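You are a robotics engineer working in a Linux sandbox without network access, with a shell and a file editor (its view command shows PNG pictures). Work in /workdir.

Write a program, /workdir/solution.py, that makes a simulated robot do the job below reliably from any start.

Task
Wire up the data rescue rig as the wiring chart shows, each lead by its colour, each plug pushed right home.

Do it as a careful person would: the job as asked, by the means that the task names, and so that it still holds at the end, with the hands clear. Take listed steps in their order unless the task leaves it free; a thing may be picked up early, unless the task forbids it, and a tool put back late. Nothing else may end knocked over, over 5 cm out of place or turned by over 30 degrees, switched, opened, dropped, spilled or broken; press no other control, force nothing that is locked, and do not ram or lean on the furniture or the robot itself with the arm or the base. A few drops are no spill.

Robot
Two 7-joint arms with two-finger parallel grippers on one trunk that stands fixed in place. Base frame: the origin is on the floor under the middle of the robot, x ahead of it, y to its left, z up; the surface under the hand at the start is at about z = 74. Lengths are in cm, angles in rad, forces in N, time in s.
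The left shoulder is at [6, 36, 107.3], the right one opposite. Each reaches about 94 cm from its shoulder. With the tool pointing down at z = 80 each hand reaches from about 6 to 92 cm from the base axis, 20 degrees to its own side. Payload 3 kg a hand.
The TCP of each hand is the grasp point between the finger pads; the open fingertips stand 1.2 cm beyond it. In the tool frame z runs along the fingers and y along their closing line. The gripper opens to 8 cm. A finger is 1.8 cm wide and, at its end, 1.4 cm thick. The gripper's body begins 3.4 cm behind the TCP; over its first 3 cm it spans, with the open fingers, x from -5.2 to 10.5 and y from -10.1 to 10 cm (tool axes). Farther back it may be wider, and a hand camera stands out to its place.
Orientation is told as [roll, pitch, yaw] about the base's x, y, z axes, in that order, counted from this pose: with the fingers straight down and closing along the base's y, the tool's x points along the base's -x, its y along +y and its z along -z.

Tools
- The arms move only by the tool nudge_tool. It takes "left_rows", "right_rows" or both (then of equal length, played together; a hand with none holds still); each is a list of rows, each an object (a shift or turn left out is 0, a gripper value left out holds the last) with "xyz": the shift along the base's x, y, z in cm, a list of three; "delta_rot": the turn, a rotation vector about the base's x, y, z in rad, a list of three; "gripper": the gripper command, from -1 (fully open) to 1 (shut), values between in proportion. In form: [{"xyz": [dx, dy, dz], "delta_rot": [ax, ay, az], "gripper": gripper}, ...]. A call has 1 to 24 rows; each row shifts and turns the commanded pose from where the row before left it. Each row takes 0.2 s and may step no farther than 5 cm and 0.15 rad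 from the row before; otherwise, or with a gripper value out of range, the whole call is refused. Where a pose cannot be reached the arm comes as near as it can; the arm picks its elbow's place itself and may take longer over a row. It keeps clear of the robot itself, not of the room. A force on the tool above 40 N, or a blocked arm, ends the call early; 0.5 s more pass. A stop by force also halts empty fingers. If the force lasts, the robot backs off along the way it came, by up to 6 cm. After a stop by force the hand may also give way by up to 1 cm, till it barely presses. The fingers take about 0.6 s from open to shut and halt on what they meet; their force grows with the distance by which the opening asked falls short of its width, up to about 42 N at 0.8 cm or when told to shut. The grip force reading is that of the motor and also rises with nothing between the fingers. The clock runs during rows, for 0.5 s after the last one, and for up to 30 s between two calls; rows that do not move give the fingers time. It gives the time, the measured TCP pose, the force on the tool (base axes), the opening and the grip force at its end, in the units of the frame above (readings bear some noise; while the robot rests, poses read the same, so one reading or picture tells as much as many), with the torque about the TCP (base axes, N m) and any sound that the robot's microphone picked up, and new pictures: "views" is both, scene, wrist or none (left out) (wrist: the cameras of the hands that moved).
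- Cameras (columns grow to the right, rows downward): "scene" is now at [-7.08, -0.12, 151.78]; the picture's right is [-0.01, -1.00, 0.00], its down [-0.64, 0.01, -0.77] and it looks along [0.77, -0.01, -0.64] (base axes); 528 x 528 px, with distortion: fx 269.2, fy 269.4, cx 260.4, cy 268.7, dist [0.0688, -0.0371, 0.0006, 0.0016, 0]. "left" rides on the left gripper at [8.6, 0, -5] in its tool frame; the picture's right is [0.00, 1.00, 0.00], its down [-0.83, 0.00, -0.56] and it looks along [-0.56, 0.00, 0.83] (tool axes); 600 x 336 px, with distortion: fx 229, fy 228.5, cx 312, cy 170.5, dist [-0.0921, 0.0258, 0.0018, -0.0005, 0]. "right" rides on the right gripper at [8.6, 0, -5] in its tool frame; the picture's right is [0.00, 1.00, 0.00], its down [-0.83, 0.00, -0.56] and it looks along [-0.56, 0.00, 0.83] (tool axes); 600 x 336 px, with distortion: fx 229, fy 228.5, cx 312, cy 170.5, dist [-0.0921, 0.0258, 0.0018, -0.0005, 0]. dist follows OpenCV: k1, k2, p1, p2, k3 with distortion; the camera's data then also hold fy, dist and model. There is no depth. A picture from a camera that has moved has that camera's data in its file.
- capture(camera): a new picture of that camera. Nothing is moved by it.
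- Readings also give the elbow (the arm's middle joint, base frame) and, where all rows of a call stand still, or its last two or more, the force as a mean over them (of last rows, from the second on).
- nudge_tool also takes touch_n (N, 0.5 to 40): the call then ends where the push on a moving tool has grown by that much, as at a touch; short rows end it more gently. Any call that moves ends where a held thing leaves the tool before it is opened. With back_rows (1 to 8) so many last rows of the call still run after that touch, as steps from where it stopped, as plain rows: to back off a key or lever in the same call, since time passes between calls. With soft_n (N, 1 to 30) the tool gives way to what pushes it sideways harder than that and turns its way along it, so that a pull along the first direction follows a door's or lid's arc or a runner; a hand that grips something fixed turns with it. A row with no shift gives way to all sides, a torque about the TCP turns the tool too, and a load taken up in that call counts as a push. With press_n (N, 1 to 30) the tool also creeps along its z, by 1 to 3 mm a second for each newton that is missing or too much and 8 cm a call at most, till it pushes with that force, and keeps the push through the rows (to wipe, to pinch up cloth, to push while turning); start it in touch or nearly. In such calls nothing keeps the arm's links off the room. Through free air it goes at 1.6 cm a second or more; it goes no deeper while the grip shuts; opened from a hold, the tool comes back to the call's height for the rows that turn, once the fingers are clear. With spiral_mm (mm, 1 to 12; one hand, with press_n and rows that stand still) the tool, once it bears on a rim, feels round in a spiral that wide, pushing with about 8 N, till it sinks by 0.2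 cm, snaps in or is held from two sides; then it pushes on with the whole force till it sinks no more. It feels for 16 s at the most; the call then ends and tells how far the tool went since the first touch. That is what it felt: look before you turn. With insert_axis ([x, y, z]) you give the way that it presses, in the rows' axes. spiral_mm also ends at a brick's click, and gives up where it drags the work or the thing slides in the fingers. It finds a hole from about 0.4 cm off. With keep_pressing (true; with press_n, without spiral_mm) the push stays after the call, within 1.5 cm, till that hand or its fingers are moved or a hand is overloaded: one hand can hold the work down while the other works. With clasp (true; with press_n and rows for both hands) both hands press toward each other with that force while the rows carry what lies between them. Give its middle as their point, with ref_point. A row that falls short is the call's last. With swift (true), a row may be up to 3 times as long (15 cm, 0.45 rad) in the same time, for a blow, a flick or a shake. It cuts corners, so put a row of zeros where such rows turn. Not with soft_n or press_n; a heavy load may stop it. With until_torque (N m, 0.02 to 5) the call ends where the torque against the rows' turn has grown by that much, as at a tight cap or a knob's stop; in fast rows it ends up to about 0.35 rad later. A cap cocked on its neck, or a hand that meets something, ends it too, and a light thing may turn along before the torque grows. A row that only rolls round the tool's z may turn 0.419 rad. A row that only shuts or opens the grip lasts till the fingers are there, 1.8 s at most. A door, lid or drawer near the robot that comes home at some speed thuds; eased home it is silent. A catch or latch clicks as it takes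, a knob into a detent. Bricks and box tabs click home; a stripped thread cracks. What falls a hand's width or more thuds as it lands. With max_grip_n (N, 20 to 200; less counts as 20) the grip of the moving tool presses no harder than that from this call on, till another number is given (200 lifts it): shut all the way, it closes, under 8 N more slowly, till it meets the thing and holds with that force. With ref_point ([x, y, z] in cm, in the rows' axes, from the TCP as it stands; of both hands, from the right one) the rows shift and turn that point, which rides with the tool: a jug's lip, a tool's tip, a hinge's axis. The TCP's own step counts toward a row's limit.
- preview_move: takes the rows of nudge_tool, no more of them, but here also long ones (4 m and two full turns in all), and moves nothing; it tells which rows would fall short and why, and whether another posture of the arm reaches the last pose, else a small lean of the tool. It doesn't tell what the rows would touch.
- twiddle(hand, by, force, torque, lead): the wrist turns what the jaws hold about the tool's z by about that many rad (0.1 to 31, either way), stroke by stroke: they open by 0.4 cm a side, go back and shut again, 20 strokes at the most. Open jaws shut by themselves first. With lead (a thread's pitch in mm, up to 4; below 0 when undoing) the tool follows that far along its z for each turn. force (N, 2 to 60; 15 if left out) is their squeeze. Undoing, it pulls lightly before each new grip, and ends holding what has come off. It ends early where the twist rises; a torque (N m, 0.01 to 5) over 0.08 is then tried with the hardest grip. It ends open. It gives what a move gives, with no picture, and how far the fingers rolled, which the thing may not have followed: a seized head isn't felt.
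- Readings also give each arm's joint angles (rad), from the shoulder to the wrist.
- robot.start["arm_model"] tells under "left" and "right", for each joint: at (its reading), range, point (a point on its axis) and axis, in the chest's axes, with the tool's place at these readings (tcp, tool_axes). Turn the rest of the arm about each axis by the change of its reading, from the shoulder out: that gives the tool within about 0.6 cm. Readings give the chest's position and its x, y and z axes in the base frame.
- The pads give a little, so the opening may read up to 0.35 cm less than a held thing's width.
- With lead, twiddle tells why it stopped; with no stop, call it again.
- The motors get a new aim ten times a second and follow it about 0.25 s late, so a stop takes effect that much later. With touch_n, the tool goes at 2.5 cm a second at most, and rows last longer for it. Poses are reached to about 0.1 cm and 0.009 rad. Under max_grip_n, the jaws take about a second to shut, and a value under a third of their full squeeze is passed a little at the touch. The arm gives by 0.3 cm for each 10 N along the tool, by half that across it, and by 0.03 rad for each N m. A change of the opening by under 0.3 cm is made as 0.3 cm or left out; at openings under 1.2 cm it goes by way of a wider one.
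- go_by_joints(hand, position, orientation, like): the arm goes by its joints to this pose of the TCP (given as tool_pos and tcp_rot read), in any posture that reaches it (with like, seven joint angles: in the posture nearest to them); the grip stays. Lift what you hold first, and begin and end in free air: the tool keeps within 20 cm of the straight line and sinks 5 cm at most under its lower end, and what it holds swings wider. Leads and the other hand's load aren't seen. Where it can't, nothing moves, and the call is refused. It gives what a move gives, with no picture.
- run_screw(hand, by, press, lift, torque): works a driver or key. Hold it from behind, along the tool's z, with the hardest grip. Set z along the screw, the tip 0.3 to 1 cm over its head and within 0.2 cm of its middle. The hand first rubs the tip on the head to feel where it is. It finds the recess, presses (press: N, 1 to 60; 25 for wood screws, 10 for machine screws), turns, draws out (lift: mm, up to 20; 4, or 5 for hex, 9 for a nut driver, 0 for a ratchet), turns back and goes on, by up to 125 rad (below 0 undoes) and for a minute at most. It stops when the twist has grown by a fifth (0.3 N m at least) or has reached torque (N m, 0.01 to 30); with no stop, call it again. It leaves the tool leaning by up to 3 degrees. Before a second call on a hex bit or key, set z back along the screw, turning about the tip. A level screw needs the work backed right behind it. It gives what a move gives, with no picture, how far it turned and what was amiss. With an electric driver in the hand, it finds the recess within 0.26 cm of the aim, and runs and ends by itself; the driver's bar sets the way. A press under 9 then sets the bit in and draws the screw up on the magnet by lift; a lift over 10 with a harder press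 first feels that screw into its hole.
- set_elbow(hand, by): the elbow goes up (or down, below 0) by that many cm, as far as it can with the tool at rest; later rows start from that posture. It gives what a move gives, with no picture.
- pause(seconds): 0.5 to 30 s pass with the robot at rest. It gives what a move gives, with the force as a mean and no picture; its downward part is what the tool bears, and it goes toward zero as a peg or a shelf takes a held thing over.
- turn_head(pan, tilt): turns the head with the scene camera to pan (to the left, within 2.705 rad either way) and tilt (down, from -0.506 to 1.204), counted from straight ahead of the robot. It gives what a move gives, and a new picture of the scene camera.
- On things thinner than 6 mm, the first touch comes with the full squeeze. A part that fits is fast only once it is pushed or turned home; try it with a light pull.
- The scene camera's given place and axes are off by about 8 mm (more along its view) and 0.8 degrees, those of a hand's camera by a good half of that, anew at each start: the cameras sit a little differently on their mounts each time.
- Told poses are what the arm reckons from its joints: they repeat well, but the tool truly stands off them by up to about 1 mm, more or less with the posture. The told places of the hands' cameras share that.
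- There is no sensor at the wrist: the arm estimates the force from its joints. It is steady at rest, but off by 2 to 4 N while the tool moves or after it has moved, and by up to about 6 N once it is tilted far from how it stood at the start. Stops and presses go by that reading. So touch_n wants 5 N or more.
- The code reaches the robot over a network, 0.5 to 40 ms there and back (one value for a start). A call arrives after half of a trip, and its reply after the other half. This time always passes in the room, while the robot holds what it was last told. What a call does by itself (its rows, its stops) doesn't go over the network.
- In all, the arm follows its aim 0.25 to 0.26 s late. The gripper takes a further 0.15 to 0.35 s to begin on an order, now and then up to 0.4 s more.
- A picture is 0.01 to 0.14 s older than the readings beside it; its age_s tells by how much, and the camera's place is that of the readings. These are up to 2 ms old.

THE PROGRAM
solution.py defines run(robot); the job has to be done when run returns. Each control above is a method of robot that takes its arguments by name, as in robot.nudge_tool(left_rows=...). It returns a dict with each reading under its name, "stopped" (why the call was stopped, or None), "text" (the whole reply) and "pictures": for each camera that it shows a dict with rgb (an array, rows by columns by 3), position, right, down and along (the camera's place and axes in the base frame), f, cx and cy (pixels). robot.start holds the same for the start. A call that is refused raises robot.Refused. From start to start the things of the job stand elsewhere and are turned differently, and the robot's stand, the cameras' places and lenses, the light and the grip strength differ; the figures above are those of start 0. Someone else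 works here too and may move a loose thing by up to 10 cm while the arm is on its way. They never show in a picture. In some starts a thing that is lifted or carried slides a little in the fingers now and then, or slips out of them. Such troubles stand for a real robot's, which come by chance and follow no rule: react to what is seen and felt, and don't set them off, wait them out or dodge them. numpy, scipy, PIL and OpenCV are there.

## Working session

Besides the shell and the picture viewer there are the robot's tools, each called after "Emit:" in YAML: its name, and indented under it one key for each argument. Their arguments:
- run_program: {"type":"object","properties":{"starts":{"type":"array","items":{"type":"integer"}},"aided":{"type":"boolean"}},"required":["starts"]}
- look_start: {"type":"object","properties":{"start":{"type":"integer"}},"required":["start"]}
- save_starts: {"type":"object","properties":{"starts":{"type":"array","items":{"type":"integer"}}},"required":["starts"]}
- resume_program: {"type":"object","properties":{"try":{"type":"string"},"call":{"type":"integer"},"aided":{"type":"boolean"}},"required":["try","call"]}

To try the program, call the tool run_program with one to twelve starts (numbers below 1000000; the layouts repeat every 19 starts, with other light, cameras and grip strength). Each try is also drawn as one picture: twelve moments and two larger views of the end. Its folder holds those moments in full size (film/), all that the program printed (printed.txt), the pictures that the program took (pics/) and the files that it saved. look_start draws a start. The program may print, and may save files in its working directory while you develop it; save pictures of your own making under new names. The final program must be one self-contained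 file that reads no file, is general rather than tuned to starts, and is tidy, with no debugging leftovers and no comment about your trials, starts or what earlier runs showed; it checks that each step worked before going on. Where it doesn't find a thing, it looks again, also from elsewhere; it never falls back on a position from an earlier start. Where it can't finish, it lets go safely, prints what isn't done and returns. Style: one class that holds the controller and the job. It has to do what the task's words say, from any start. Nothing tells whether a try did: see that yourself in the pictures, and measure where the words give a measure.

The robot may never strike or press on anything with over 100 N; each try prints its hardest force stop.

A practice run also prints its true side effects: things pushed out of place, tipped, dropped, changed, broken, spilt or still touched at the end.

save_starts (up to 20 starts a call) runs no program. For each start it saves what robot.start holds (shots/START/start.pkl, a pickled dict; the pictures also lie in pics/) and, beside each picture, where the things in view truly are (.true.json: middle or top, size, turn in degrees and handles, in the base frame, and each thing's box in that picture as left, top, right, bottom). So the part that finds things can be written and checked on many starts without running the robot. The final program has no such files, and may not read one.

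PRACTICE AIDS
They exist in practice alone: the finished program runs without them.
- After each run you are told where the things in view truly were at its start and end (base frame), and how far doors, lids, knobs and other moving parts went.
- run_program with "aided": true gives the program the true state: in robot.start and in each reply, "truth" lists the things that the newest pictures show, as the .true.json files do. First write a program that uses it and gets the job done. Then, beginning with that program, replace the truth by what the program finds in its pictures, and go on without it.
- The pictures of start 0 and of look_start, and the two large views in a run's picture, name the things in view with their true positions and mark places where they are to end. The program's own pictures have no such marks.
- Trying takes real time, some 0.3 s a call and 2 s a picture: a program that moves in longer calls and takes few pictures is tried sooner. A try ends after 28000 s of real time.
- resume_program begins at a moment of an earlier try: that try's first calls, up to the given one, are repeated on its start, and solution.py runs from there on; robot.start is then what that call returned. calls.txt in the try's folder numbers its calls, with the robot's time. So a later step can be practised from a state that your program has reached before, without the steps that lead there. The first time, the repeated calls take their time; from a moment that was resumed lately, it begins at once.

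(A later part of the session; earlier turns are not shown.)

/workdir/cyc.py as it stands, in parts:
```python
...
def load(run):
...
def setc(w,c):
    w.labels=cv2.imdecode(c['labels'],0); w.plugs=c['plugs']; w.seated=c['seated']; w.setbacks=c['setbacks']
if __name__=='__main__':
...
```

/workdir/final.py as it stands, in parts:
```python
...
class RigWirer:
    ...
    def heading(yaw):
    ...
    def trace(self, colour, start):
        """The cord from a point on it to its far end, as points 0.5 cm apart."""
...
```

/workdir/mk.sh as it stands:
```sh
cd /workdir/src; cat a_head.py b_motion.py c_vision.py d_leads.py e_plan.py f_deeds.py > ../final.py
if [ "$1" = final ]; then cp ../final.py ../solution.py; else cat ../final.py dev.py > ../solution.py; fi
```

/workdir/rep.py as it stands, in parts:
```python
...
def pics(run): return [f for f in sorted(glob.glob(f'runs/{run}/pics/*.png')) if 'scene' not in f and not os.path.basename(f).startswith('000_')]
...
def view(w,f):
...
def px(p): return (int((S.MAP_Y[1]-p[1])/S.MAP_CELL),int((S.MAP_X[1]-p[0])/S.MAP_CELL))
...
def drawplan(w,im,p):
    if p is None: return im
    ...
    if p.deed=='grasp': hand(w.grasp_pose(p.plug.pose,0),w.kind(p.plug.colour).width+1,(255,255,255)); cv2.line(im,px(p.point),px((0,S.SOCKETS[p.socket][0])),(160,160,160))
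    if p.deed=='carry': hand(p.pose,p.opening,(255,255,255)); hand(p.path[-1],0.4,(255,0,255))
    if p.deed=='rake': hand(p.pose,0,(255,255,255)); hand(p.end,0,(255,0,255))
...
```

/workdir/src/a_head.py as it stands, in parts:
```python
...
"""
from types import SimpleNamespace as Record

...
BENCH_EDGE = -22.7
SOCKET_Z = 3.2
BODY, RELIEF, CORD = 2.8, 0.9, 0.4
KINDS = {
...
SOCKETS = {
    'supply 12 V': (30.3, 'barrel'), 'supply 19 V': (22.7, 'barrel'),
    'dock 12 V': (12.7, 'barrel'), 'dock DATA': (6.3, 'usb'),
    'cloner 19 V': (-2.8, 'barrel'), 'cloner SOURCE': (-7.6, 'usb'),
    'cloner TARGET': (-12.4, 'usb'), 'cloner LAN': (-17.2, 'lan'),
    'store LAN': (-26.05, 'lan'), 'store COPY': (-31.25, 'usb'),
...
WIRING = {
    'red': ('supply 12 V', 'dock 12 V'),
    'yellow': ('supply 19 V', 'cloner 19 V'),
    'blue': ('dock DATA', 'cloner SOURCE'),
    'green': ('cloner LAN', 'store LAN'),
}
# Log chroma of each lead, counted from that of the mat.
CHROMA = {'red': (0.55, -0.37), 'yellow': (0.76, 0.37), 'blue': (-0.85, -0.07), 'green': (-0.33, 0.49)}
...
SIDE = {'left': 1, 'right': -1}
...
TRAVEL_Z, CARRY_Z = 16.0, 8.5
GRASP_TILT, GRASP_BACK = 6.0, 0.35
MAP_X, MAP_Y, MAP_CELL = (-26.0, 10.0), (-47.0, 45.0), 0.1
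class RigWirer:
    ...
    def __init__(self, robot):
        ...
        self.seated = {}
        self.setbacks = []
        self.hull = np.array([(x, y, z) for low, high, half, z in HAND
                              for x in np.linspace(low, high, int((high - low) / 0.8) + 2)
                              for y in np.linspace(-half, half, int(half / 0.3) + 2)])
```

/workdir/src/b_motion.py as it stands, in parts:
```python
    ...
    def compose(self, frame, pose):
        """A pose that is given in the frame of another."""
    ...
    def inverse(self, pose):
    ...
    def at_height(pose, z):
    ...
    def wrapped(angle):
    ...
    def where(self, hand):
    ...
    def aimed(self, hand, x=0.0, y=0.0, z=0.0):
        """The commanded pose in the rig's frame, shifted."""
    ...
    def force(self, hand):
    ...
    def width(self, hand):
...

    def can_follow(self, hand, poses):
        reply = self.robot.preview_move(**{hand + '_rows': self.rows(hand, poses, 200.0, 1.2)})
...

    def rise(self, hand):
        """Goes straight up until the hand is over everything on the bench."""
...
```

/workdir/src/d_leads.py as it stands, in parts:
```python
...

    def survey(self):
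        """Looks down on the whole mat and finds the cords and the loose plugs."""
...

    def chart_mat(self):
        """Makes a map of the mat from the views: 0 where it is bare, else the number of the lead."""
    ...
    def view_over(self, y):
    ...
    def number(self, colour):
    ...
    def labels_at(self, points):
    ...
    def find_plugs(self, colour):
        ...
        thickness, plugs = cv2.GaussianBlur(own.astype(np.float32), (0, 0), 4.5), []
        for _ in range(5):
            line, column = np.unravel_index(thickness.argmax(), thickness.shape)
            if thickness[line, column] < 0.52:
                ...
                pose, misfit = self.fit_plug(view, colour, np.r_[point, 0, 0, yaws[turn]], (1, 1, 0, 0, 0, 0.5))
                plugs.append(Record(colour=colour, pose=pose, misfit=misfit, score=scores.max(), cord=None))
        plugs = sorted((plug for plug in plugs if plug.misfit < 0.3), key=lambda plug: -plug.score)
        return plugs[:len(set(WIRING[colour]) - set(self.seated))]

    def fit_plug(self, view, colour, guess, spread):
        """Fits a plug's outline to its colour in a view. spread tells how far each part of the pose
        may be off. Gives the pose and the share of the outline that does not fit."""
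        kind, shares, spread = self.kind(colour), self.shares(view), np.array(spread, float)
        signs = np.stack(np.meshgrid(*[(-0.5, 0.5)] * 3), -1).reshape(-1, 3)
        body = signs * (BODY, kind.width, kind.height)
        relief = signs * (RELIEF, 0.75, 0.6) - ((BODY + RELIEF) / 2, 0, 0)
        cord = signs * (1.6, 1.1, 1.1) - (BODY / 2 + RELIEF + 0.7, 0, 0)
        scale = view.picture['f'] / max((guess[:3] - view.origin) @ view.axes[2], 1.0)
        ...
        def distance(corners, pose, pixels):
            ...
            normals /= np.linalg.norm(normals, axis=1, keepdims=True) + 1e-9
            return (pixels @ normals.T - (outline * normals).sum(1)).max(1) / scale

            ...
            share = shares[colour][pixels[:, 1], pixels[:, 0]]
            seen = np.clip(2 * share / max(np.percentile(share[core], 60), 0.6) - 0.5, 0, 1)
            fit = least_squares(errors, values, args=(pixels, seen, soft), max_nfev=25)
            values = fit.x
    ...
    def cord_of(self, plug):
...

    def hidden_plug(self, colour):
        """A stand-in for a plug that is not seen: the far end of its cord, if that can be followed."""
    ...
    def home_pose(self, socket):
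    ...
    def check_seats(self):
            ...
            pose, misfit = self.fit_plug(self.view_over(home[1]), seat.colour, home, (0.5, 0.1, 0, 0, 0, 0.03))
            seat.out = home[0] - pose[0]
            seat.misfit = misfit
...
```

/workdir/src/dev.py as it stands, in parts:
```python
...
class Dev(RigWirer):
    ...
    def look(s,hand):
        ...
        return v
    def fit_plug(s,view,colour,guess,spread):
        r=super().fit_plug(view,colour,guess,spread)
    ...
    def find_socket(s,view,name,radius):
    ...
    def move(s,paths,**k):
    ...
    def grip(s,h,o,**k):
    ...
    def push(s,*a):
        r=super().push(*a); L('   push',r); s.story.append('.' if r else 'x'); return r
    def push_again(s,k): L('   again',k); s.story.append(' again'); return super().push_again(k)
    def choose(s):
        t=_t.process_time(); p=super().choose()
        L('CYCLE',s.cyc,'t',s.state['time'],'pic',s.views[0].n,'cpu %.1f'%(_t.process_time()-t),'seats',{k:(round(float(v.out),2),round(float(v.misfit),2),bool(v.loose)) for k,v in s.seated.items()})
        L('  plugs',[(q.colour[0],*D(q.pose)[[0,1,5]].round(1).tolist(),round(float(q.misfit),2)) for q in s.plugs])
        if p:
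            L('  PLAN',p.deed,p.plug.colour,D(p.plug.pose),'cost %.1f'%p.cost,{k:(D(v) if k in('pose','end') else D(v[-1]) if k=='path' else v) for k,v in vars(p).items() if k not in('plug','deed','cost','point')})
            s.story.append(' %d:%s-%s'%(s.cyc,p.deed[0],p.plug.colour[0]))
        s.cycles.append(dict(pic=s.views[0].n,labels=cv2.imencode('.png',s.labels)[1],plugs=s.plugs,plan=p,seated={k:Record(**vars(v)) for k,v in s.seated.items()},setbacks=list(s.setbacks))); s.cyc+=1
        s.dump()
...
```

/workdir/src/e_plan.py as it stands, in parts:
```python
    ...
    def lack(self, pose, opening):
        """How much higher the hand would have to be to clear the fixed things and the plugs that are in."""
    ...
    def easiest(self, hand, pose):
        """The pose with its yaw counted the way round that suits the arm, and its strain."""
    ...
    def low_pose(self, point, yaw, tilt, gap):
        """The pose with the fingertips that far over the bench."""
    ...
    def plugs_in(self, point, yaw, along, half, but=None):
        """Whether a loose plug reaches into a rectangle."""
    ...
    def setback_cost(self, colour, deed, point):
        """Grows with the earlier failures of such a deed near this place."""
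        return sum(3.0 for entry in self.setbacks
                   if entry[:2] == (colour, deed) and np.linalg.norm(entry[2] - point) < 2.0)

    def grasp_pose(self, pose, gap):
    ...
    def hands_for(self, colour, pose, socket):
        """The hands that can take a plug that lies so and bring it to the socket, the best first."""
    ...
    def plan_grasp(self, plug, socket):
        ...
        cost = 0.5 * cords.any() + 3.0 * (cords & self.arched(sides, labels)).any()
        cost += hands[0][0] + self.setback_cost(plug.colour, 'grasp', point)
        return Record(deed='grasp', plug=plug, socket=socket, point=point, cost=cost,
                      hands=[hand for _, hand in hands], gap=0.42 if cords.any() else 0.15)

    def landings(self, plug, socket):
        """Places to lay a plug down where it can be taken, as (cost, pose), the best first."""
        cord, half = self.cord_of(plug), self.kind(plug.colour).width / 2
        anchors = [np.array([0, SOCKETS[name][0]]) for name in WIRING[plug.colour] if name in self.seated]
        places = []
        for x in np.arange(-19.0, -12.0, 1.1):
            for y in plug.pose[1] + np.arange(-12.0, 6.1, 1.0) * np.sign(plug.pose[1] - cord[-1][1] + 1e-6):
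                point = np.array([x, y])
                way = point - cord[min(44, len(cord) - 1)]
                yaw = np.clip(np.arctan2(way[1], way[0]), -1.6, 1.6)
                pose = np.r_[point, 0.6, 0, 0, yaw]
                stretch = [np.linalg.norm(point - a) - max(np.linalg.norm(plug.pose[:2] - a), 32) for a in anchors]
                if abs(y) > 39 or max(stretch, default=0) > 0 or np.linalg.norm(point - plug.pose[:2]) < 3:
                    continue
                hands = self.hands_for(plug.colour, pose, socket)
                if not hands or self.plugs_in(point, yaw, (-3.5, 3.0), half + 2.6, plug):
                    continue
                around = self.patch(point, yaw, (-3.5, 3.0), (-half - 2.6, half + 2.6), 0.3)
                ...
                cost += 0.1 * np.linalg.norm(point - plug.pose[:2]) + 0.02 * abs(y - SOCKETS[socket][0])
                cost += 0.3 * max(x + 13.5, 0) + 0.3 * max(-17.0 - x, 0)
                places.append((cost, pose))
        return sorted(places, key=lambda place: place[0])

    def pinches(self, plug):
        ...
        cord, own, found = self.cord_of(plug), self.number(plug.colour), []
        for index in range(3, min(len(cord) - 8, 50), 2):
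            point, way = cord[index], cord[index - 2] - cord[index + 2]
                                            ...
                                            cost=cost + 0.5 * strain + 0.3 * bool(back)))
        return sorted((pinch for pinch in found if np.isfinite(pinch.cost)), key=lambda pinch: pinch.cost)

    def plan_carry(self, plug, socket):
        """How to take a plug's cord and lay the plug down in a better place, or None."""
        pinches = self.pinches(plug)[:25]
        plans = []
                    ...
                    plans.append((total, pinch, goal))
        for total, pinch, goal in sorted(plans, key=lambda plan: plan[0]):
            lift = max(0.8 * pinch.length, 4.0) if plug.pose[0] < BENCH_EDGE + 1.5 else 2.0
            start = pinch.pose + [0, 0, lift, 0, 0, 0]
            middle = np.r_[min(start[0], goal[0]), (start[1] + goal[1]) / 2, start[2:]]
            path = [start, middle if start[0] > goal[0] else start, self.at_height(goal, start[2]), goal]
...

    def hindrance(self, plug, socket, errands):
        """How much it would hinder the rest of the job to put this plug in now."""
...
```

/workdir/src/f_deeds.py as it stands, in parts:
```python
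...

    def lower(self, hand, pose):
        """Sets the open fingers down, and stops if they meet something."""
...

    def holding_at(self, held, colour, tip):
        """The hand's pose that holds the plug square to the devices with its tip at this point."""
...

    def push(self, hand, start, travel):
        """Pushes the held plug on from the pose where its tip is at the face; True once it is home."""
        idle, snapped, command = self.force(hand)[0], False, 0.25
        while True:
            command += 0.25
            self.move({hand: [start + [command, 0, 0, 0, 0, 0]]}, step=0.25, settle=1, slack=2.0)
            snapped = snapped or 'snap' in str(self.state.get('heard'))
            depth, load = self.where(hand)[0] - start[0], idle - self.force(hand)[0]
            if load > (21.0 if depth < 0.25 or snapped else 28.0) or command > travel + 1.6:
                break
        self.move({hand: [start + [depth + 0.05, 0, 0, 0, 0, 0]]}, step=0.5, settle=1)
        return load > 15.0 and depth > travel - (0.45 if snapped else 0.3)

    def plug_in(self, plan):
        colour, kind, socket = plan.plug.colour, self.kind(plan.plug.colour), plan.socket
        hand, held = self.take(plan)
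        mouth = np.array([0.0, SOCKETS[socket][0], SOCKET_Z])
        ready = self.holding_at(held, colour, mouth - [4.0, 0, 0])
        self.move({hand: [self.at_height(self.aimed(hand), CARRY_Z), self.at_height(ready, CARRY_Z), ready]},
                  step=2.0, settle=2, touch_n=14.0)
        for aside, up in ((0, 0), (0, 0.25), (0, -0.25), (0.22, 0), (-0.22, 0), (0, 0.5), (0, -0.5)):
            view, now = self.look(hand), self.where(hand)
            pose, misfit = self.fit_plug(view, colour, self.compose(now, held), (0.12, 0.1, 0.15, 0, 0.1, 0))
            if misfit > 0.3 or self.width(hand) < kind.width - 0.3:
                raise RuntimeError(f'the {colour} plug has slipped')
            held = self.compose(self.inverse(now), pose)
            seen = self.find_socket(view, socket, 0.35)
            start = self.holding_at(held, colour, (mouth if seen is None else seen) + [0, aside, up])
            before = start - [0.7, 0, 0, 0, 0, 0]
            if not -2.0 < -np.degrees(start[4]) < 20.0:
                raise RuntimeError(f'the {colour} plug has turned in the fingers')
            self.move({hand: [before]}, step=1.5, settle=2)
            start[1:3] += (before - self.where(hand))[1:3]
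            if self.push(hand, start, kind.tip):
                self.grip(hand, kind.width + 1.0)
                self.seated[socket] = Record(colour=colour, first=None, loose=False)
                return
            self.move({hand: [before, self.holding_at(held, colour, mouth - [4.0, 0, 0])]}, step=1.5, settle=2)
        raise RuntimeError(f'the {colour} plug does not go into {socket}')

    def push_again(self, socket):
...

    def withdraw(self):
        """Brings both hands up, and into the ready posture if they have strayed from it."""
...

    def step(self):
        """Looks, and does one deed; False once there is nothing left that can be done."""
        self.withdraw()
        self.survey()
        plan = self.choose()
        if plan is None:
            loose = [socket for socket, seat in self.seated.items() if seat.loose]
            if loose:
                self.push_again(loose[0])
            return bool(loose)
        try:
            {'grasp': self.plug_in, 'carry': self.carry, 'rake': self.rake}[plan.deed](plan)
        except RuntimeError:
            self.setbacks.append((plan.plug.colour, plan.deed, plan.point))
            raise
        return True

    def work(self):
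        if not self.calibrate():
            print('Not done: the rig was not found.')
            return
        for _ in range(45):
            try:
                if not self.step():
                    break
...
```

View /workdir/v/a.png

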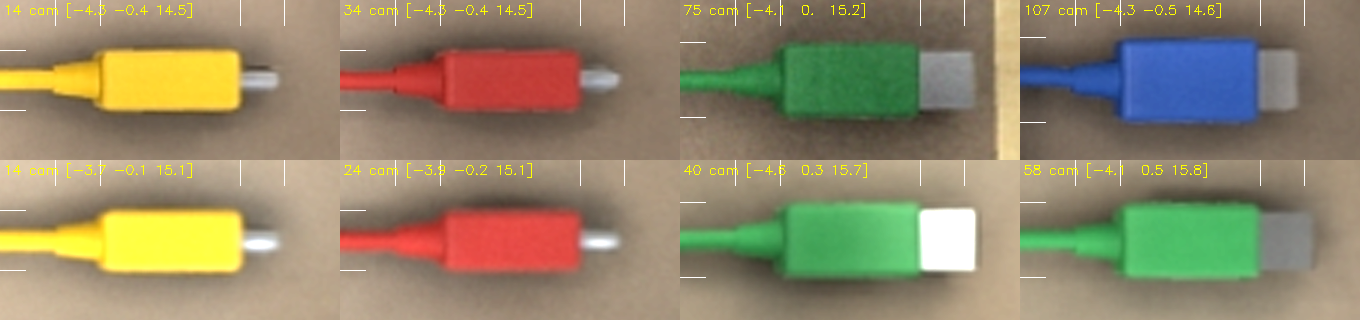

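```bash
cd /workdir && python - <<'E'
import re
s=open('src/d_leads.py').read()
s=s.replace("body = signs * (BODY, kind.width, kind.height)","body = signs * (np.array([BODY, kind.width, kind.height]) - 2 * ROUNDING)")
s=s.replace("relief = signs * (RELIEF, 0.75, 0.6) - ((BODY + RELIEF) / 2, 0, 0)","relief = signs * (RELIEF + 0.4 - 2 * ROUNDING, 0.7 - 2 * ROUNDING, 0.6 - 2 * ROUNDING) - ((BODY + RELIEF) / 2 - 0.2, 0, 0)")
s=s.replace("cord = signs * (1.6, 1.1, 1.1) - (BODY / 2 + RELIEF + 0.7, 0, 0)","cord = signs * (1.3, 0.8, 0.8) - (BODY / 2 + RELIEF + 0.7, 0, 0)")
s=s.replace("(outline * normals).sum(1)).max(1) / scale","(outline * normals).sum(1)).max(1) / scale - ROUNDING")
s=s.replace("""            seen = np.clip(2 * share / max(np.percentile(share[core], 60), 0.6) - 0.5, 0, 1)
""","""            light = view.rgb[pixels[:, 1], pixels[:, 0]].max(1)
            share = share * np.minimum(light / (DIM * np.median(light[core]) + 1), 1) ** 2
            seen = np.clip(2 * share / max(np.percentile(share[core], 60), 0.6) - 0.5, 0, 1)
""")
open('src/d_leads.py','w').write(s)
s=open('src/a_head.py').read()
s=s.replace("BODY, RELIEF, CORD = 2.8, 0.9, 0.4","BODY, RELIEF, CORD, ROUNDING = 2.8, 0.9, 0.4, 0.2\nDIM=0.6")
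open('src/a_head.py','w').write(s)
E
bash mk.sh
cat > t9.py <<'E'
from cyc import *
import re
def truths(run):
    T={};n=None
    for l in open(f'runs/{run}/log.txt'):
        m=re.match(r'\s+fit pic (\d+)',l)
        if m: n=int(m.group(1))
        m=re.match(r'\s+true \[([^\]]*)\]',l)
        if m: T[n]=np.array(m.group(1).split(),float)
    return T
cases=[]
for run in ('010_start0','010_start9'):
    w,d=load(run); F=pics(run); T=truths(run)
    for n,colour,guess,pose,mis,spread in d['fits']:
        cases.append(('hand' if guess[2]>2 else 'lie',w,view(w,F[n]),colour,guess,T[n]))
    c=d['cycles'][-1]; setc(w,c); w.views=[view(w,f) for f in F[c['pic']:c['pic']+4]]
    for k,s in c['seated'].items():
        h=w.home_pose(k); cases.append(('seat',w,w.view_over(h[1]),s.colour,h,np.r_[h[:3],0,0,0]))
for r,dim in ((0.1,0.6),(0.2,0.6),(0.26,0.6),(0.2,0.8),(0.2,0.3)):
    S.ROUNDING=r; S.DIM=dim; E={'hand':[],'lie':[],'seat':[]}
    for kind,w,v,colour,guess,t in cases:
        sp=dict(hand=(0.3,0.1,0.3,0,0.1,0),lie=(0.5,0.5,0,0,0,0.3),seat=(0.5,0.1,0,0,0,0.03))[kind]
        p,m=w.fit_plug(v,colour,guess,sp); e=p[:3]-t[:3]; h=w.heading(p[5])
        E[kind].append((e[:2]@h-(0.0 if colour!='green' or kind=='seat' else -0.2),e[:2]@[-h[1],h[0]],e[2],np.degrees(p[4]),m))
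    print(r,dim)
    for k,e in E.items(): print('  ',k,np.mean(e,0),np.std(e,0),np.abs(e).max(0))
E
python t9.py
```

```text
0.1 0.6
   hand [ 0.456  0.061 -0.277  0.012  0.107] [0.183 0.053 0.068 1.752 0.041] [0.784 0.155 0.388 4.223 0.174]
   lie [-0.045  0.034  0.012  0.     0.087] [0.06  0.083 0.023 0.    0.005] [0.142 0.176 0.046 0.    0.099]
   seat [-0.011  0.012  0.     0.     0.121] [0.045 0.057 0.    0.    0.023] [0.088 0.156 0.    0.    0.165]
0.2 0.6
   hand [ 0.279  0.061 -0.188 -0.972  0.108] [0.203 0.052 0.078 1.986 0.041] [0.637 0.156 0.316 5.919 0.182]
   lie [-0.027  0.035  0.012  0.     0.085] [0.06  0.081 0.023 0.    0.006] [0.123 0.173 0.046 0.    0.098]
   seat [0.016 0.012 0.    0.    0.106] [0.042 0.057 0.    0.    0.015] [0.084 0.158 0.    0.    0.136]
0.26 0.6
   hand [ 0.166  0.06  -0.13  -1.716  0.11 ] [0.226 0.052 0.088 2.138 0.041] [0.552 0.157 0.268 6.928 0.184]
   lie [-0.017  0.037  0.012  0.     0.085] [0.06  0.08  0.023 0.    0.008] [0.114 0.173 0.046 0.    0.1  ]
   seat [0.03  0.012 0.    0.    0.102] [0.043 0.058 0.    0.    0.013] [0.1   0.16  0.    0.    0.123]
0.2 0.8
   hand [ 0.623  0.067 -0.375 -2.669  0.128] [0.218 0.05  0.096 2.024 0.045] [1.061 0.151 0.519 7.462 0.201]
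   lie [-0.02   0.036  0.012  0.     0.1  ] [0.063 0.081 0.023 0.    0.006] [0.12  0.161 0.046 0.    0.115]
   seat [0.005 0.011 0.    0.    0.136] [0.041 0.068 0.    0.    0.027] [0.072 0.193 0.    0.    0.196]
0.2 0.3
   hand [ 0.088  0.057 -0.077  0.344  0.104] [0.225 0.055 0.097 1.67  0.042] [0.493 0.16  0.229 3.572 0.181]
   lie [-0.032  0.036  0.012  0.     0.081] [0.061 0.079 0.023 0.    0.01 ] [0.135 0.177 0.046 0.    0.105]
   seat [0.04  0.01  0.    0.    0.104] [0.07  0.056 0.    0.    0.012] [0.175 0.151 0.    0.    0.121]
```

```bash
cd /workdir && sed -i 's/^for r,dim in .*/for r,dim in ((0.2,0.45),(0.26,0.45),(0.26,0.35)):/; s/hand=(0.3,0.1,0.3,0,0.1,0)/hand=(0,0.1,0.3,0,0.1,0)/' t9.py && python t9.py; python - <<'E'
import json,glob,numpy as np
L={}
for s in range(19):
    t=json.load(open(glob.glob(f'/workdir/shots/{s}/pics/*scene*.true.json')[0]))['things']
    for c in ('red','yellow','blue','green'):
        p=[q['centre'] for q in t if q['name']==c+' plug']
        if len(p)==2: L.setdefault(c,[]).append(np.linalg.norm(np.subtract(*p)))
for c in L: print(c,np.sort(L[c]).round(1))
E
```

```text
0.2 0.45
   hand [-0.116  0.052  0.027  1.426  0.102] [0.048 0.06  0.064 2.022 0.035] [0.231 0.164 0.119 4.35  0.161]
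   lie [-0.031  0.036  0.012  0.     0.082] [0.06  0.079 0.023 0.    0.009] [0.127 0.176 0.046 0.    0.105]
   seat [0.027 0.01  0.    0.    0.103] [0.051 0.056 0.    0.    0.012] [0.116 0.151 0.    0.    0.122]
0.26 0.45
   hand [-0.116  0.053  0.021 -0.05   0.104] [0.048 0.059 0.065 2.256 0.038] [0.231 0.16  0.111 5.005 0.176]
   lie [-0.021  0.037  0.012  0.     0.083] [0.059 0.078 0.023 0.    0.01 ] [0.117 0.175 0.046 0.    0.109]
   seat [0.043 0.011 0.    0.    0.101] [0.051 0.056 0.    0.    0.013] [0.132 0.154 0.    0.    0.123]
0.26 0.35
   hand [-0.116  0.053  0.022 -0.017  0.104] [0.048 0.06  0.065 2.238 0.038] [0.231 0.16  0.112 4.968 0.175]
   lie [-0.022  0.037  0.012  0.     0.083] [0.059 0.079 0.023 0.    0.011] [0.119 0.175 0.046 0.    0.109]
   seat [0.05  0.01  0.    0.    0.101] [0.061 0.057 0.    0.    0.013] [0.161 0.153 0.    0.    0.125]
red [39.5 41.3 43.  43.4 43.7 43.8 44.  44.  44.  44.  44.  44.  44.  44.
 44.1 44.1 44.1 44.1 44.1]
yellow [48.7 50.9 51.  51.  51.  51.  51.  51.  51.  51.  51.  51.  51.1 51.1
 51.1 51.1 51.1 51.1 51.1]
blue [39.4 42.7 43.4 43.5 43.9 43.9 44.  44.  44.  44.  44.  44.  44.  44.
 44.  44.  44.  44.  44.1]
green [42.1 42.2 42.7 43.2 44.2 44.3 44.4 44.4 44.4 44.4 44.4 44.4 44.4 44.4
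 44.4 44.4 44.4 44.4 44.5]
```

```bash
cd /workdir && python - <<'E'
def sub(f,a,b,n=1):
    s=open('src/'+f).read(); assert s.count(a)>=1,(f,a); open('src/'+f,'w').write(s.replace(a,b) if n==0 else s.replace(a,b,n))
def cut(f,a,b,new):
    s=open('src/'+f).read(); i=s.index(a); j=s.index(b,i) if b else len(s); open('src/'+f,'w').write(s[:i]+new+s[j:])
sub('a_head.py',"0.4, 0.2\nDIM=0.6","0.4, 0.24")
sub('a_head.py',"from types import","from functools import lru_cache\nfrom types import")
sub('a_head.py',"# Log chroma","LEAD_LENGTH = {'red': 44.0, 'yellow': 51.0, 'blue': 44.0, 'green': 44.4}\n# Log chroma")
sub('a_head.py',"        self.setbacks = []\n","        self.setbacks = []\n        self.shifts = []\n")
sub('d_leads.py',"(DIM * ","(0.45 * ")
cut('b_motion.py',"    def can_follow","    def rise",'''    def reach(self, hand, pose, step=3.0):
        """Moves to a pose; gives what must be added to poses near it for the hand to be truly there."""
        self.move({hand: [pose]}, step=step, settle=1)
        return np.r_[(pose - self.where(hand))[:3], 0, 0, 0]

''')
cut('d_leads.py',"    def survey","    def chart_mat",'''    def survey(self, shift=0.0):
        """Looks down on the whole mat and finds the cords and the loose plugs."""
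        self.views = []
        stations = [(30.0, -10.0), (10.0, -30.0)]
        if abs(self.aimed('left')[1]) < abs(self.aimed('right')[1]):
            stations.reverse()
        for pair in stations:
            self.move({hand: [self.pose(-7.5 - abs(shift), y + shift, TRAVEL_Z, tilt=-25)] for hand, y in zip(SIDE, pair)},
                      opening=8.0, settle=1)
            self.views += [self.look(hand) for hand in SIDE]
        self.chart_mat()

''')
sub('d_leads.py',"""        for _ in range(5):
            line, column = np.unravel_index(thickness""","""        for socket in set(WIRING[colour]) & set(self.seated):
            home, eye = self.home_pose(socket)[:3], self.view_over(SOCKETS[socket][0]).origin
            shadow = (eye + (home - eye) * eye[2] / (eye[2] - home[2]) - [MAP_X[0], MAP_Y[0], 0]) / MAP_CELL
            cv2.circle(thickness, (int(shadow[1]), int(shadow[0])), 28, 0, -1)
        for _ in range(5):
            line, column = np.unravel_index(thickness""")
cut('d_leads.py',"                plugs.append(Record(colour","    def fit_plug",'''                plugs.append(Record(colour=colour, pose=pose, misfit=misfit, score=scores.max(), cord=None))
        found = []
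        for plug in sorted(plugs, key=lambda plug: -plug.score):
            if plug.misfit < 0.3 and all(np.linalg.norm((plug.pose - other.pose)[:2]) > 1.1 for other in found):
                found.append(plug)
        return found[:len(set(WIRING[colour]) - set(self.seated))]

''')
sub('d_leads.py',"    def hidden_plug",'''    def covers(self, plug):
        """Where a plug's cord lies under another lead, as pairs of y and that lead's colour."""
        cord = self.cord_of(plug)
        points = np.vstack([cord[:-1] + share * np.diff(cord, axis=0) for share in (0, 0.25, 0.5, 0.75)])
        return sorted({(round(point[1]), list(CHROMA)[label - 1]) for point, label in zip(points, self.labels_at(points))
                       if label not in (0, self.number(plug.colour))})

    def hidden_plug''')
cut('d_leads.py',"            seat.out = home[0]",None,'''            seat.out, seat.misfit = home[0] - pose[0], misfit
            if misfit > 0.5 or seat.out > 1.2:
                del self.seated[socket]
                continue
            if seat.first is None:
                seat.first = seat.out
            seat.loose = not seat.snapped or seat.out > 0.27 or seat.out > seat.first + 0.12

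''')
# ---- planner
sub('e_plan.py',"""        \"\"\"Grows with the earlier failures of such a deed near this place.\"\"\"
        return sum(3.0 for entry in self.setbacks
                   if entry[:2] == (colour, deed) and np.linalg.norm(entry[2] - point) < 2.0)
""","""        \"\"\"Grows with the earlier failures of such a deed near this place, and with its repeats.\"\"\"
        failures = [entry for entry in self.setbacks
                    if entry[:2] == (colour, deed) and np.linalg.norm(entry[2] - point) < 2.0]
        return 3.0 * len(failures) + 0.8 * self.shifts.count((colour, deed))

    def outward(self, plug):
        \"\"\"1 if the plug lies to the left of its cord, else -1.\"\"\"
        cord = self.cord_of(plug)
        return np.copysign(1, plug.pose[1] - cord[:40][-1][1] if len(cord) else plug.pose[5])

    @staticmethod
    def draw_needed(y, side, socket, bars):
        \"\"\"How far a plug at y has to be drawn back along its cord so that it can be lifted to its
        socket without hooking a lead that lies over the cord at one of the bars.\"\"\"
        length = 0.0
        for beyond in sorted((y - bar) * side for bar in bars):
            if beyond - length > -3.0 and (beyond < (y - SOCKETS[socket][0]) * side or beyond - length < 3.0):
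                length = beyond + 5.0
        return length

    def bars(self, plug):
        \"\"\"The places in y where leads that are plugged in lie over a plug's cord.\"\"\"
        anchored = {seat.colour for seat in self.seated.values()}
        return [y for y, colour in self.covers(plug) if colour in anchored]
""")
sub('e_plan.py',"""        cost += hands[0][0] + self.setback_cost(plug.colour, 'grasp', point)
        return Record(deed='grasp', plug=plug, socket=socket, point=point, cost=cost,
                      hands=[hand for _, hand in hands], gap=0.42 if cords.any() else 0.15)
""","""        cost += 9.0 * any((bar - point[1]) * (bar - SOCKETS[socket][0]) < 0 for bar in self.bars(plug))
        cost += hands[0][0] + self.setback_cost(plug.colour, 'grasp', point)
        return Record(deed='grasp', plug=plug, socket=socket, point=point, cost=cost,
                      hand=hands[0][1], gap=0.42 if cords.any() else 0.15, draw=None)

    def plan_draw(self, hand, plug, partner, length):
        \"\"\"Where to hold a plug so that the other plug of its lead slides that far along its cord.\"\"\"
        goal = self.cord_of(partner)[:max(int(2 * length) - 4, 1)][-1]
        side, x = np.copysign(1, plug.pose[1] - goal[1]), -16.0
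        square = (LEAD_LENGTH[plug.colour] - 1.0) ** 2 - (x - goal[0]) ** 2
        for y in np.arange(53.0, -30.0, -1.0) * side:
            z = np.sqrt(max(square - (y - goal[1]) ** 2, 0))
            pose, strain = self.easiest(hand, self.pose(x, y, z, 90 * side, GRASP_TILT))
            if np.isfinite(strain) and (TRAVEL_Z + 1 if abs(y) > 42 else CARRY_Z) <= z < 36:
                return pose
        return None
""")
cut('e_plan.py',"    def landings","                hands = self.hands_for(plug.colour, pose",'''    def landings(self, plug, socket):
        """Places to lay a plug down where it can be taken, as (cost, pose), the best first."""
        cord, half = self.cord_of(plug), self.kind(plug.colour).width / 2
        side, bars = self.outward(plug), self.bars(plug)
        draw = self.draw_needed(plug.pose[1], side, socket, bars)
        anchors = [np.array([0, SOCKETS[name][0]]) for name in WIRING[plug.colour] if name in self.seated]
        places = []
        for x in np.arange(-19.0, -12.0, 1.1):
            for inward in np.arange(-6.0, max(12.0, draw + 5.0) + 0.1):
                point = np.array([x, plug.pose[1] - side * inward])
                y, way = point[1], point - cord[:45 + int(2 * max(inward, 0))][-1]
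                yaw = np.clip(np.arctan2(way[1], way[0]), -1.6, 1.6)
                pose = np.r_[point, 0.6, 0, 0, yaw]
                stretch = [np.linalg.norm(point - a) - max(np.linalg.norm(plug.pose[:2] - a), 32) for a in anchors]
                if abs(y) > 39 or max(stretch, default=0) > 0 or np.linalg.norm(point - plug.pose[:2]) < 3:
                    continue
''')
sub('e_plan.py',"""                cost += 0.3 * max(x + 13.5, 0) + 0.3 * max(-17.0 - x, 0)
""","""                cost += 0.3 * max(x + 13.5, 0) + 0.3 * max(-17.0 - x, 0)
                cost += 5.0 * (self.draw_needed(y, side, socket, bars) > 0)
""")
sub('e_plan.py',"range(3, min(len(cord) - 8, 50), 2)","range(3, min(len(cord) - 8, 60), 2)")
cut('e_plan.py',"        pinches = self.pinches(plug)[:25]","        for total, pinch, goal in sorted",'''        pinches, bars, plans = self.pinches(plug), self.bars(plug), []
        for cost, place in self.landings(plug, socket)[:12] if pinches else ():
            for pinch in pinches:
                point = place[:2] - pinch.length * self.heading(place[5])
                turn = self.wrapped(place[5] + pinch.back - pinch.pose[5])
                goal = self.low_pose(point, pinch.pose[5] + turn, 4, 0.35)
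                total = pinch.cost + cost + 0.5 * self.strain(pinch.hand, goal) + 0.4 * abs(turn)
                total += 6.0 * any((bar - point[1]) * (bar - pinch.pose[1]) < 0 for bar in bars)
                if np.isfinite(total) and point[0] > BENCH_EDGE + 1.5 and abs(point[1]) < 42:
                    plans.append((total, pinch, goal))
''')
sub('e_plan.py',"""plan: plan[0]):
            lift =""","""plan: plan[0]):
            if self.plugs_in(goal[:2], goal[5], (-1.2, 1.2), 2.6, plug):
                continue
            lift =""")
sub('e_plan.py',"""        return sorted((pinch for pinch in found if np.isfinite(pinch.cost)), key=lambda pinch: pinch.cost)""",
"""        ranked = sorted((pinch for pinch in found if np.isfinite(pinch.cost)), key=lambda pinch: -pinch.cost)
        return list({(pinch.length, pinch.hand, pinch.back): pinch for pinch in ranked}.values())""")
cut('e_plan.py',"    def hindrance",None,'''    def orders(self, errands):
        """For each errand, the order that begins with it and hooks the fewest leads round each other:
        its cost, and how far each plug has to be drawn back before its turn."""
        anchored = {seat.colour for seat in self.seated.values()}
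        covers = [self.covers(plug) for plug, _ in errands]

        def begin_with(index, done):
            plug, socket = errands[index]
            started = [errands[k][0].colour for k in done]
            fixed = [y for y, colour in covers[index] if colour in anchored]
            fixed += [SOCKETS[errands[k][1]][0] for k in done if errands[k][0].colour != plug.colour]
            loose = [y for y, colour in covers[index] if colour not in started]
            needs = [self.draw_needed(plug.pose[1], self.outward(plug), socket, bars) for bars in (fixed, fixed + loose)]
            if plug.colour in started:
                cost = 0.5 * (needs[1] > 0) + 0.06 * needs[1] + 3.0 * (needs[1] > 30)
            else:
                cost = 3.5 * (needs[0] > 0) + 2.0 * (needs[1] > 0)
            cost += 0.3 * len({other.colour for k, (other, _) in enumerate(errands) if k not in done}
                              & (anchored | set(started)) - {plug.colour})
            rest, draws = best_after(done | {index})
            return cost + rest, {**draws, index: needs[1]}

        @lru_cache(maxsize=None)
        def best_after(done):
            return min((begin_with(index, done) for index in range(len(errands)) if index not in done),
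                       key=lambda order: order[0], default=(0.0, {}))

        return [begin_with(index, frozenset()) for index in range(len(errands))]

    def overhang(self, plug):
        """How far a plug that hangs over the bench's edge has to be drawn back to lie well on it."""
        if plug.pose[0] > BENCH_EDGE + 1.0:
            return 0.0
        return 5.0 + 0.5 * np.argmax(np.r_[self.cord_of(plug)[:, 0] > BENCH_EDGE + 4.0, True])

    def choose(self):
        """The next deed: put a plug in, or bring it to where it can be taken."""
        errands, ranked, best = self.errands(), [], None
        for (plug, socket), (cost, draws) in zip(errands, self.orders(errands)):
            partner, draw = next(((other, max(draws[k], self.overhang(other))) for k, (other, _) in enumerate(errands)
                                  if other.colour == plug.colour and other is not plug), (None, 0.0))
            if partner is not None:
                cost -= 20.0 * (self.overhang(partner) > 0) + 15.0 * (self.overhang(plug) > 0)
            cost += 1.0 * sum(entry[0] == plug.colour for entry in self.setbacks[-4:])
            ranked.append((cost, plug, socket, partner, draw))
        for cost, plug, socket, partner, draw in sorted(ranked, key=lambda entry: entry[0]):
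            if best is not None and best[0] <= cost:
                break
            plans = [self.plan_grasp(plug, socket)]
            if plans[0] is not None and draw > 0 and len(self.cord_of(partner)):
                plans[0].draw = self.plan_draw(plans[0].hand, plug, partner, draw)
            if (plans[0] is None or plans[0].cost > 5.0) and len(self.cord_of(plug)) > 12:
                plans += [self.plan_carry(plug, socket), self.plan_rake(plug) if plug.pose[0] > -11.5 else None]
            plan = min((plan for plan in plans if plan is not None), key=lambda plan: plan.cost, default=None)
            if plan is not None and (best is None or cost + 0.25 * plan.cost < best[0]):
                best = cost + 0.25 * plan.cost, plan
        return best and best[1]

''')
# ---- deeds
cut('f_deeds.py',"    def lower","    def holding_at",'''    def lower(self, hand, pose, slant=0.0):
        """Sets the fingers down, and stops if they meet something; gives the arm's offset there."""
        above = pose + [-slant, 0, 1.0, 0, 0, 0]
        offset = self.reach(hand, above + [0, 0, 1.6, 0, 0, 0])
        self.move({hand: [above + offset, pose + offset]}, step=0.45, settle=1, touch_n=12.0)
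        if np.linalg.norm((self.where(hand) - pose)[:3]) > 0.35:
            raise RuntimeError(f'the {hand} hand did not get down to its place')
        return offset

    def rake(self, plan):
        hand = plan.hand
        self.approach(hand, self.at_height(plan.pose - [0.4, 0, 0, 0, 0, 0], 10.0), 0.0)
        end = plan.end + self.lower(hand, plan.pose, slant=0.4)
        self.move({hand: [end]}, step=1.0, touch_n=15.0)
        self.move({hand: [end + [0.6, 0, 0.1, 0, 0, 0], end + [0.6, 0, 3.0, 0, 0, 0]]}, step=1.5)

    def carry(self, plan):
        hand = plan.hand
        self.approach(hand, self.at_height(plan.pose, 10.0), plan.opening)
        self.lower(hand, plan.pose)
        self.grip(hand, 0.0)
        if not 0.25 * CORD < self.width(hand) < 2.2 * CORD:
            self.grip(hand, plan.opening)
            raise RuntimeError(f'the {plan.plug.colour} cord is not in the fingers')
        self.move({hand: plan.path}, step=1.5, touch_n=12.0)
        self.grip(hand, 2.0)

    def take(self, plan):
        """Takes a plug by its body; gives its pose in the hand's frame."""
        hand, plug, kind = plan.hand, plan.plug, self.kind(plan.plug.colour)
        opening, yaw = kind.width + 1.0, self.easiest(hand, plug.pose)[0][5]
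        hover = self.pose(*(plug.pose[:2] + 3.5 * self.heading(yaw)), 9.0, np.degrees(yaw), -10)
        hover[2] += max(self.lack(hover, opening) + 1.0, 0)
        self.approach(hand, hover, opening, settle=2)
        pose, misfit = self.fit_plug(self.look(hand), plug.colour, plug.pose, (0.5, 0.5, 0, 0, 0, 0.3))
        if misfit > 0.25 or np.linalg.norm(pose[:2] - plug.pose[:2]) > 0.8:
            raise RuntimeError(f'the {plug.colour} plug is no longer where it was')
        pose[5] = yaw + self.wrapped(pose[5] - yaw)
        grasp = self.grasp_pose(pose, plan.gap)
        self.move({hand: [self.at_height(grasp, hover[2])]}, step=3.0)
        self.lower(hand, grasp)
        self.grip(hand, 0.0)
        if not -0.25 < self.width(hand) - kind.width < 0.12:
            self.grip(hand, opening)
            raise RuntimeError(f'the {plug.colour} plug is not squarely in the fingers')
        now = self.where(hand)
        along = (pose[:2] - now[:2]) @ self.heading(now[5])
        lying = np.r_[now[:2] + along * self.heading(now[5]), kind.height / 2, 0, 0, now[5]]
        return self.compose(self.inverse(now), lying)

    def draw_through(self, hand, pose, socket):
        """Pulls the held plug's lead along, then brings the slack back in a bow."""
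        try:
            self.move({hand: [self.at_height(self.aimed(hand), min(pose[2], TRAVEL_Z + 1)), pose]}, step=2.0, touch_n=8.0)
        except RuntimeError as trouble:
            print('Drawing stopped:', trouble)
        now = self.aimed(hand)
        inside = self.pose(now[0], np.clip(now[1] - 6.0 * np.sign(now[5]), -42, 42), now[2], 0.0, GRASP_TILT)
        self.move({hand: [inside, self.pose(-11.0, SOCKETS[socket][0], CARRY_Z + 1.5, 0.0, GRASP_TILT)]}, step=2.0)

    def inspect(self, hand, colour, held):
        """Looks how the plug sits in the fingers; gives the view and the plug's pose in the hand's frame."""
        view, now = self.look(hand), self.where(hand)
        expected = self.compose(now, held)
        pose, misfit = self.fit_plug(view, colour, expected, (0, 0.1, 0.3, 0, 0.1, 0))
        if misfit > 0.3 or self.width(hand) < self.kind(colour).width - 0.3:
            raise RuntimeError(f'the {colour} plug has slipped')
        if abs(pose[2] - expected[2]) < 0.15 and abs(pose[4] - expected[4]) < 0.1:
            pose[2:] = expected[2:]
        return view, self.compose(self.inverse(now), pose)

''')
cut('f_deeds.py',"    def push(self","    def withdraw",'''    def push(self, hand, start, travel):
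        """Pushes the held plug on from a pose, in steps, until it stands firm.
        Gives whether it snapped home and how far beyond that pose the hand got."""
        idle, snapped, command, load = self.force(hand)[0], False, 0.1, 0.0
        while load < (19.0 if snapped else 28.0) and command < travel + 2.5:
            command += min(0.25, (31.0 - load) / 30.0)
            self.move({hand: [start + [command, 0, 0, 0, 0, 0]]}, step=0.3, settle=1, slack=2.0)
            snapped, load = snapped or self.heard_snap(), idle - self.force(hand)[0]
        depth = self.where(hand)[0] - start[0]
        self.move({hand: [start + [depth + 0.1, 0, 0, 0, 0, 0]]}, step=0.5, settle=1)
        return snapped or self.heard_snap(), depth

    def heard_snap(self):
        return 'snap' in str(self.state.get('heard'))

    def plug_in(self, plan):
        hand, colour, kind, socket = plan.hand, plan.plug.colour, self.kind(plan.plug.colour), plan.socket
        held = self.take(plan)
        mouth = np.array([0.0, SOCKETS[socket][0], SOCKET_Z])
        ready = self.holding_at(held, colour, mouth - [4.0, 0, 0])
        if plan.draw is not None:
            self.draw_through(hand, plan.draw, socket)
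        self.move({hand: [self.at_height(self.aimed(hand), CARRY_Z), self.at_height(ready, CARRY_Z), ready]},
                  step=2.0, settle=2, touch_n=14.0)
        view, held = self.inspect(hand, colour, held)
        seen = self.find_socket(view, socket, 0.35)
        for aside, up in ((0, 0), (0, 0), (0, 0.3), (0, -0.3), (0.25, 0), (-0.25, 0), (0, 0.6), (0, -0.6)):
            start = self.holding_at(held, colour, (mouth if seen is None else seen) + [0, aside, up])
            if not -4.0 < -np.degrees(start[4]) < 20.0:
                raise RuntimeError(f'the {colour} plug has turned in the fingers')
            before = start - [1.0, 0, 0, 0, 0, 0]
            offset = self.reach(hand, before, step=1.5)
            self.move({hand: [before + offset + [0.3, 0, 0, 0, 0, 0]]}, settle=1)
            snapped, depth = self.push(hand, start + offset, kind.tip)
            depth += offset[0]
            if snapped or depth > 0.3:
                self.grip(hand, kind.width + 1.0)
                self.seated[socket] = Record(colour=colour, snapped=snapped or self.heard_snap(), first=None, pushes=1)
                self.shifts = [entry for entry in self.shifts if entry[0] != colour]
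                return
            self.move({hand: [before]}, step=1.5, settle=2)
            held = self.inspect(hand, colour, self.compose(held, self.pose(-depth, 0, 0)))[1]
        raise RuntimeError(f'the {colour} plug does not go into {socket}')

    def push_again(self, socket):
        """Takes hold of a plug that may not be right in and pushes it home."""
        seat, home = self.seated[socket], self.home_pose(socket)
        kind, seat.pushes = self.kind(seat.colour), seat.pushes + 1
        grasp = self.grasp_pose(home - [seat.out, 0, 0, 0, 0, 0], SOCKET_Z - kind.height / 2 + 0.1)
        hand = min(SIDE, key=lambda hand: self.strain(hand, grasp) + 0.01 * abs(home[1] - 25 * SIDE[hand]))
        self.approach(hand, self.at_height(grasp, 10.0), kind.width + 1.0)
        offset = self.lower(hand, grasp)
        self.grip(hand, 0.0)
        if abs(self.width(hand) - kind.width) < 0.3:
            self.push(hand, grasp + offset, seat.out)
            seat.snapped, seat.first = True, None
        self.grip(hand, kind.width + 1.0)

    def let_go(self, hand):
        """Lays down on the mat whatever the hand still holds."""
        if self.state[hand + '_grasp_force'] < 10.0 or not 0.1 < self.width(hand) < 2.5:
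            return
        now = self.aimed(hand)
        place = self.low_pose((np.clip(now[0], -18.0, -13.5), np.clip(now[1], -39, 39)), now[5], GRASP_TILT, 0.5)
        try:
            self.move({hand: [self.at_height(place, now[2] + 1.0), place]}, step=1.5, touch_n=10.0)
        except RuntimeError as trouble:
            print('Laying down:', trouble)
        self.grip(hand, self.width(hand) + 1.2)

''')
cut('f_deeds.py',"    def step(self)","    def work",'''    def step(self):
        """Looks, and does one deed; False once there is nothing left that can be done."""
        self.withdraw()
        for shift in (0.0, 5.0, -5.0):
            self.survey(shift)
            loose = [socket for socket, seat in self.seated.items() if seat.loose and seat.pushes < 5]
            if loose:
                self.push_again(loose[0])
                return True
            plan = self.choose()
            if plan is not None or len(self.seated) == 2 * len(WIRING):
                break
        if plan is None:
            return False
        if plan.deed != 'grasp':
            self.shifts.append((plan.plug.colour, plan.deed))
        try:
            {'grasp': self.plug_in, 'carry': self.carry, 'rake': self.rake}[plan.deed](plan)
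        except RuntimeError:
            self.setbacks.append((plan.plug.colour, plan.deed, plan.point))
            raise
        return True

''')
sub('dev.py',"s.story.append('.' if r else 'x')","s.story.append('.' if r[0] else 'x')")
sub('dev.py',"k in('pose','end') else","k in('pose','end') or k=='draw' and v is not None else")
sub('dev.py',"p.deed[0],p.plug.colour[0]))","'d' if getattr(p,'draw',None) is not None else p.deed[0],p.plug.colour[0]))")
sub('dev.py',"{k:(round(float(v.out),2),round(float(v.misfit),2),bool(v.loose)) for k,v in s.seated.items()}","' '.join('%s%.2f/%.2f'%(v.colour[0],v.out,v.misfit) for k,v in s.seated.items())")
sub('dev.py',"setbacks=list(s.setbacks))","setbacks=list(s.setbacks),shifts=list(s.shifts))")
sub('dev.py',"L('   again',k)","L('   again',k,vars(s.seated[k]))")
s=open('cyc.py').read().replace("w.setbacks=c['setbacks']","w.setbacks=c['setbacks']; w.shifts=c.get('shifts',[])"); open('cyc.py','w').write(s)
s=open('rep.py').read().replace("    if p.deed=='carry'","    if getattr(p,'draw',None) is not None: cv2.arrowedLine(im,px(p.point),px(p.draw),(255,0,255),1)\n    if p.deed=='carry'"); open('rep.py','w').write(s)
E
bash mk.sh; cat > t10.py <<'E'
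from cyc import *
import time
for run in ('010_start0','010_start9'):
    w,d=load(run); F=pics(run)
    for ci in (0,4,6,13):
        if ci>=len(d['cycles']): continue
        c=d['cycles'][ci]; setc(w,c); w.views=[view(w,f) for f in F[c['pic']:c['pic']+4]]
        for s in w.seated.values(): s.snapped=True
        w.chart_mat(); t=time.time(); E=w.errands(); O=w.orders(E); t1=time.time()-t; p=w.choose()
        print(run,ci,'%.2f %.2f'%(t1,time.time()-t),[(q.colour[0],round(float(q.pose[1])),round(o[0],1)) for (q,s),o in zip(E,O)])
        print('    ',p.deed,p.plug.colour,p.plug.pose[:2],round(p.cost,1),getattr(p,'draw',None),getattr(p,'path',[None])[-1])
E
python t10.py
```

```text
010_start0 0 0.04 0.40 [('r', -7, np.float64(3.3)), ('r', 37, np.float64(3.7)), ('y', -18, np.float64(3.2)), ('y', 33, np.float64(3.2)), ('b', -25, np.float64(4.6)), ('b', 19, np.float64(3.8)), ('g', -38, np.float64(3.7)), ('g', 5, np.float64(3.7))]
     grasp yellow [-17.055  33.152] 0.6 None None
010_start0 4 0.03 0.04 [('r', -6, np.float64(3.3)), ('r', 37, np.float64(3.3)), ('y', -19, np.float64(3.1)), ('b', -25, np.float64(9.2)), ('b', 19, np.float64(3.7)), ('g', -38, np.float64(4.7)), ('g', 5, np.float64(8.9))]
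     grasp yellow [-14.175 -18.552] 0.3 None None
010_start0 6 0.03 0.31 [('r', -7, np.float64(3.3)), ('r', 35, np.float64(3.3)), ('y', -19, np.float64(3.8)), ('b', -25, np.float64(9.9)), ('b', 19, np.float64(5.8)), ('g', -38, np.float64(5.3)), ('g', 5, np.float64(9.6))]
     grasp red [-13.313  34.858] 0.1 None None
010_start0 13 0.01 0.32 [('b', -25, np.float64(7.2)), ('b', 19, np.float64(11.6)), ('g', 6, np.float64(12.1))]
     carry blue [-10.53 -25.12] 5.4 None [-13.389 -25.322   1.61    0.     -0.07    1.542]
010_start9 0 0.04 0.06 [('r', -5, np.float64(3.6)), ('r', 37, np.float64(4.0)), ('y', -17, np.float64(3.7)), ('y', 34, np.float64(3.6)), ('b', -25, np.float64(5.0)), ('b', 12, np.float64(4.3)), ('g', -28, np.float64(3.6)), ('g', 15, np.float64(3.6))]
     grasp blue [-16.624 -25.466] 1.0 [-16.    -37.     10.888   0.     -0.105  -1.571] None
010_start9 4 0.01 0.30 [('y', 22, np.float64(2.2)), ('b', -17, np.float64(2.5)), ('g', -28, np.float64(3.1)), ('g', 15, np.float64(11.6))]
     grasp blue [-16.116 -16.991] 0.0 None None
010_start9 6 0.01 0.51 [('y', 22, np.float64(6.1)), ('b', -17, np.float64(6.4)), ('g', 10, np.float64(5.8))]
     grasp blue [-16.102 -16.98 ] 0.0 None None
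```

```bash
cd /workdir && cat > t11.py <<'E'
from cyc import *
run='010_start9'; w,d=load(run); F=pics(run)
c=d['cycles'][4]; setc(w,c); w.views=[view(w,f) for f in F[c['pic']:c['pic']+4]]
for s in w.seated.values(): s.snapped=True
w.chart_mat(); print([(q.colour,q.pose[:2],q.misfit) for q in w.plugs]); t=w.trace('yellow',(-4.5,22.7)); print(len(t),t[::8])
E
python t11.py
```

```text
[('yellow', array([-0.151, 21.84 ]), np.float64(0.1290327038354261)), ('blue', array([-16.116, -16.991]), np.float64(0.09244747490775232)), ('green', array([ -6.535, -28.369]), np.float64(0.08651727645732127)), ('green', array([-2.982, 15.454]), np.float64(0.09191208807036881))]
102 [[ -4.5    21.877]
 [ -8.029  21.449]
 [-11.72   20.672]
 [-15.482  19.244]
 [-17.322  16.14 ]
 [-18.208  12.39 ]
 [-18.614   8.539]
 [-19.152   4.598]
 [-19.721   0.752]
 [-19.405  -3.215]
 [-19.664  -7.213]
 [-19.441 -11.193]
 [-19.456 -14.996]]
```

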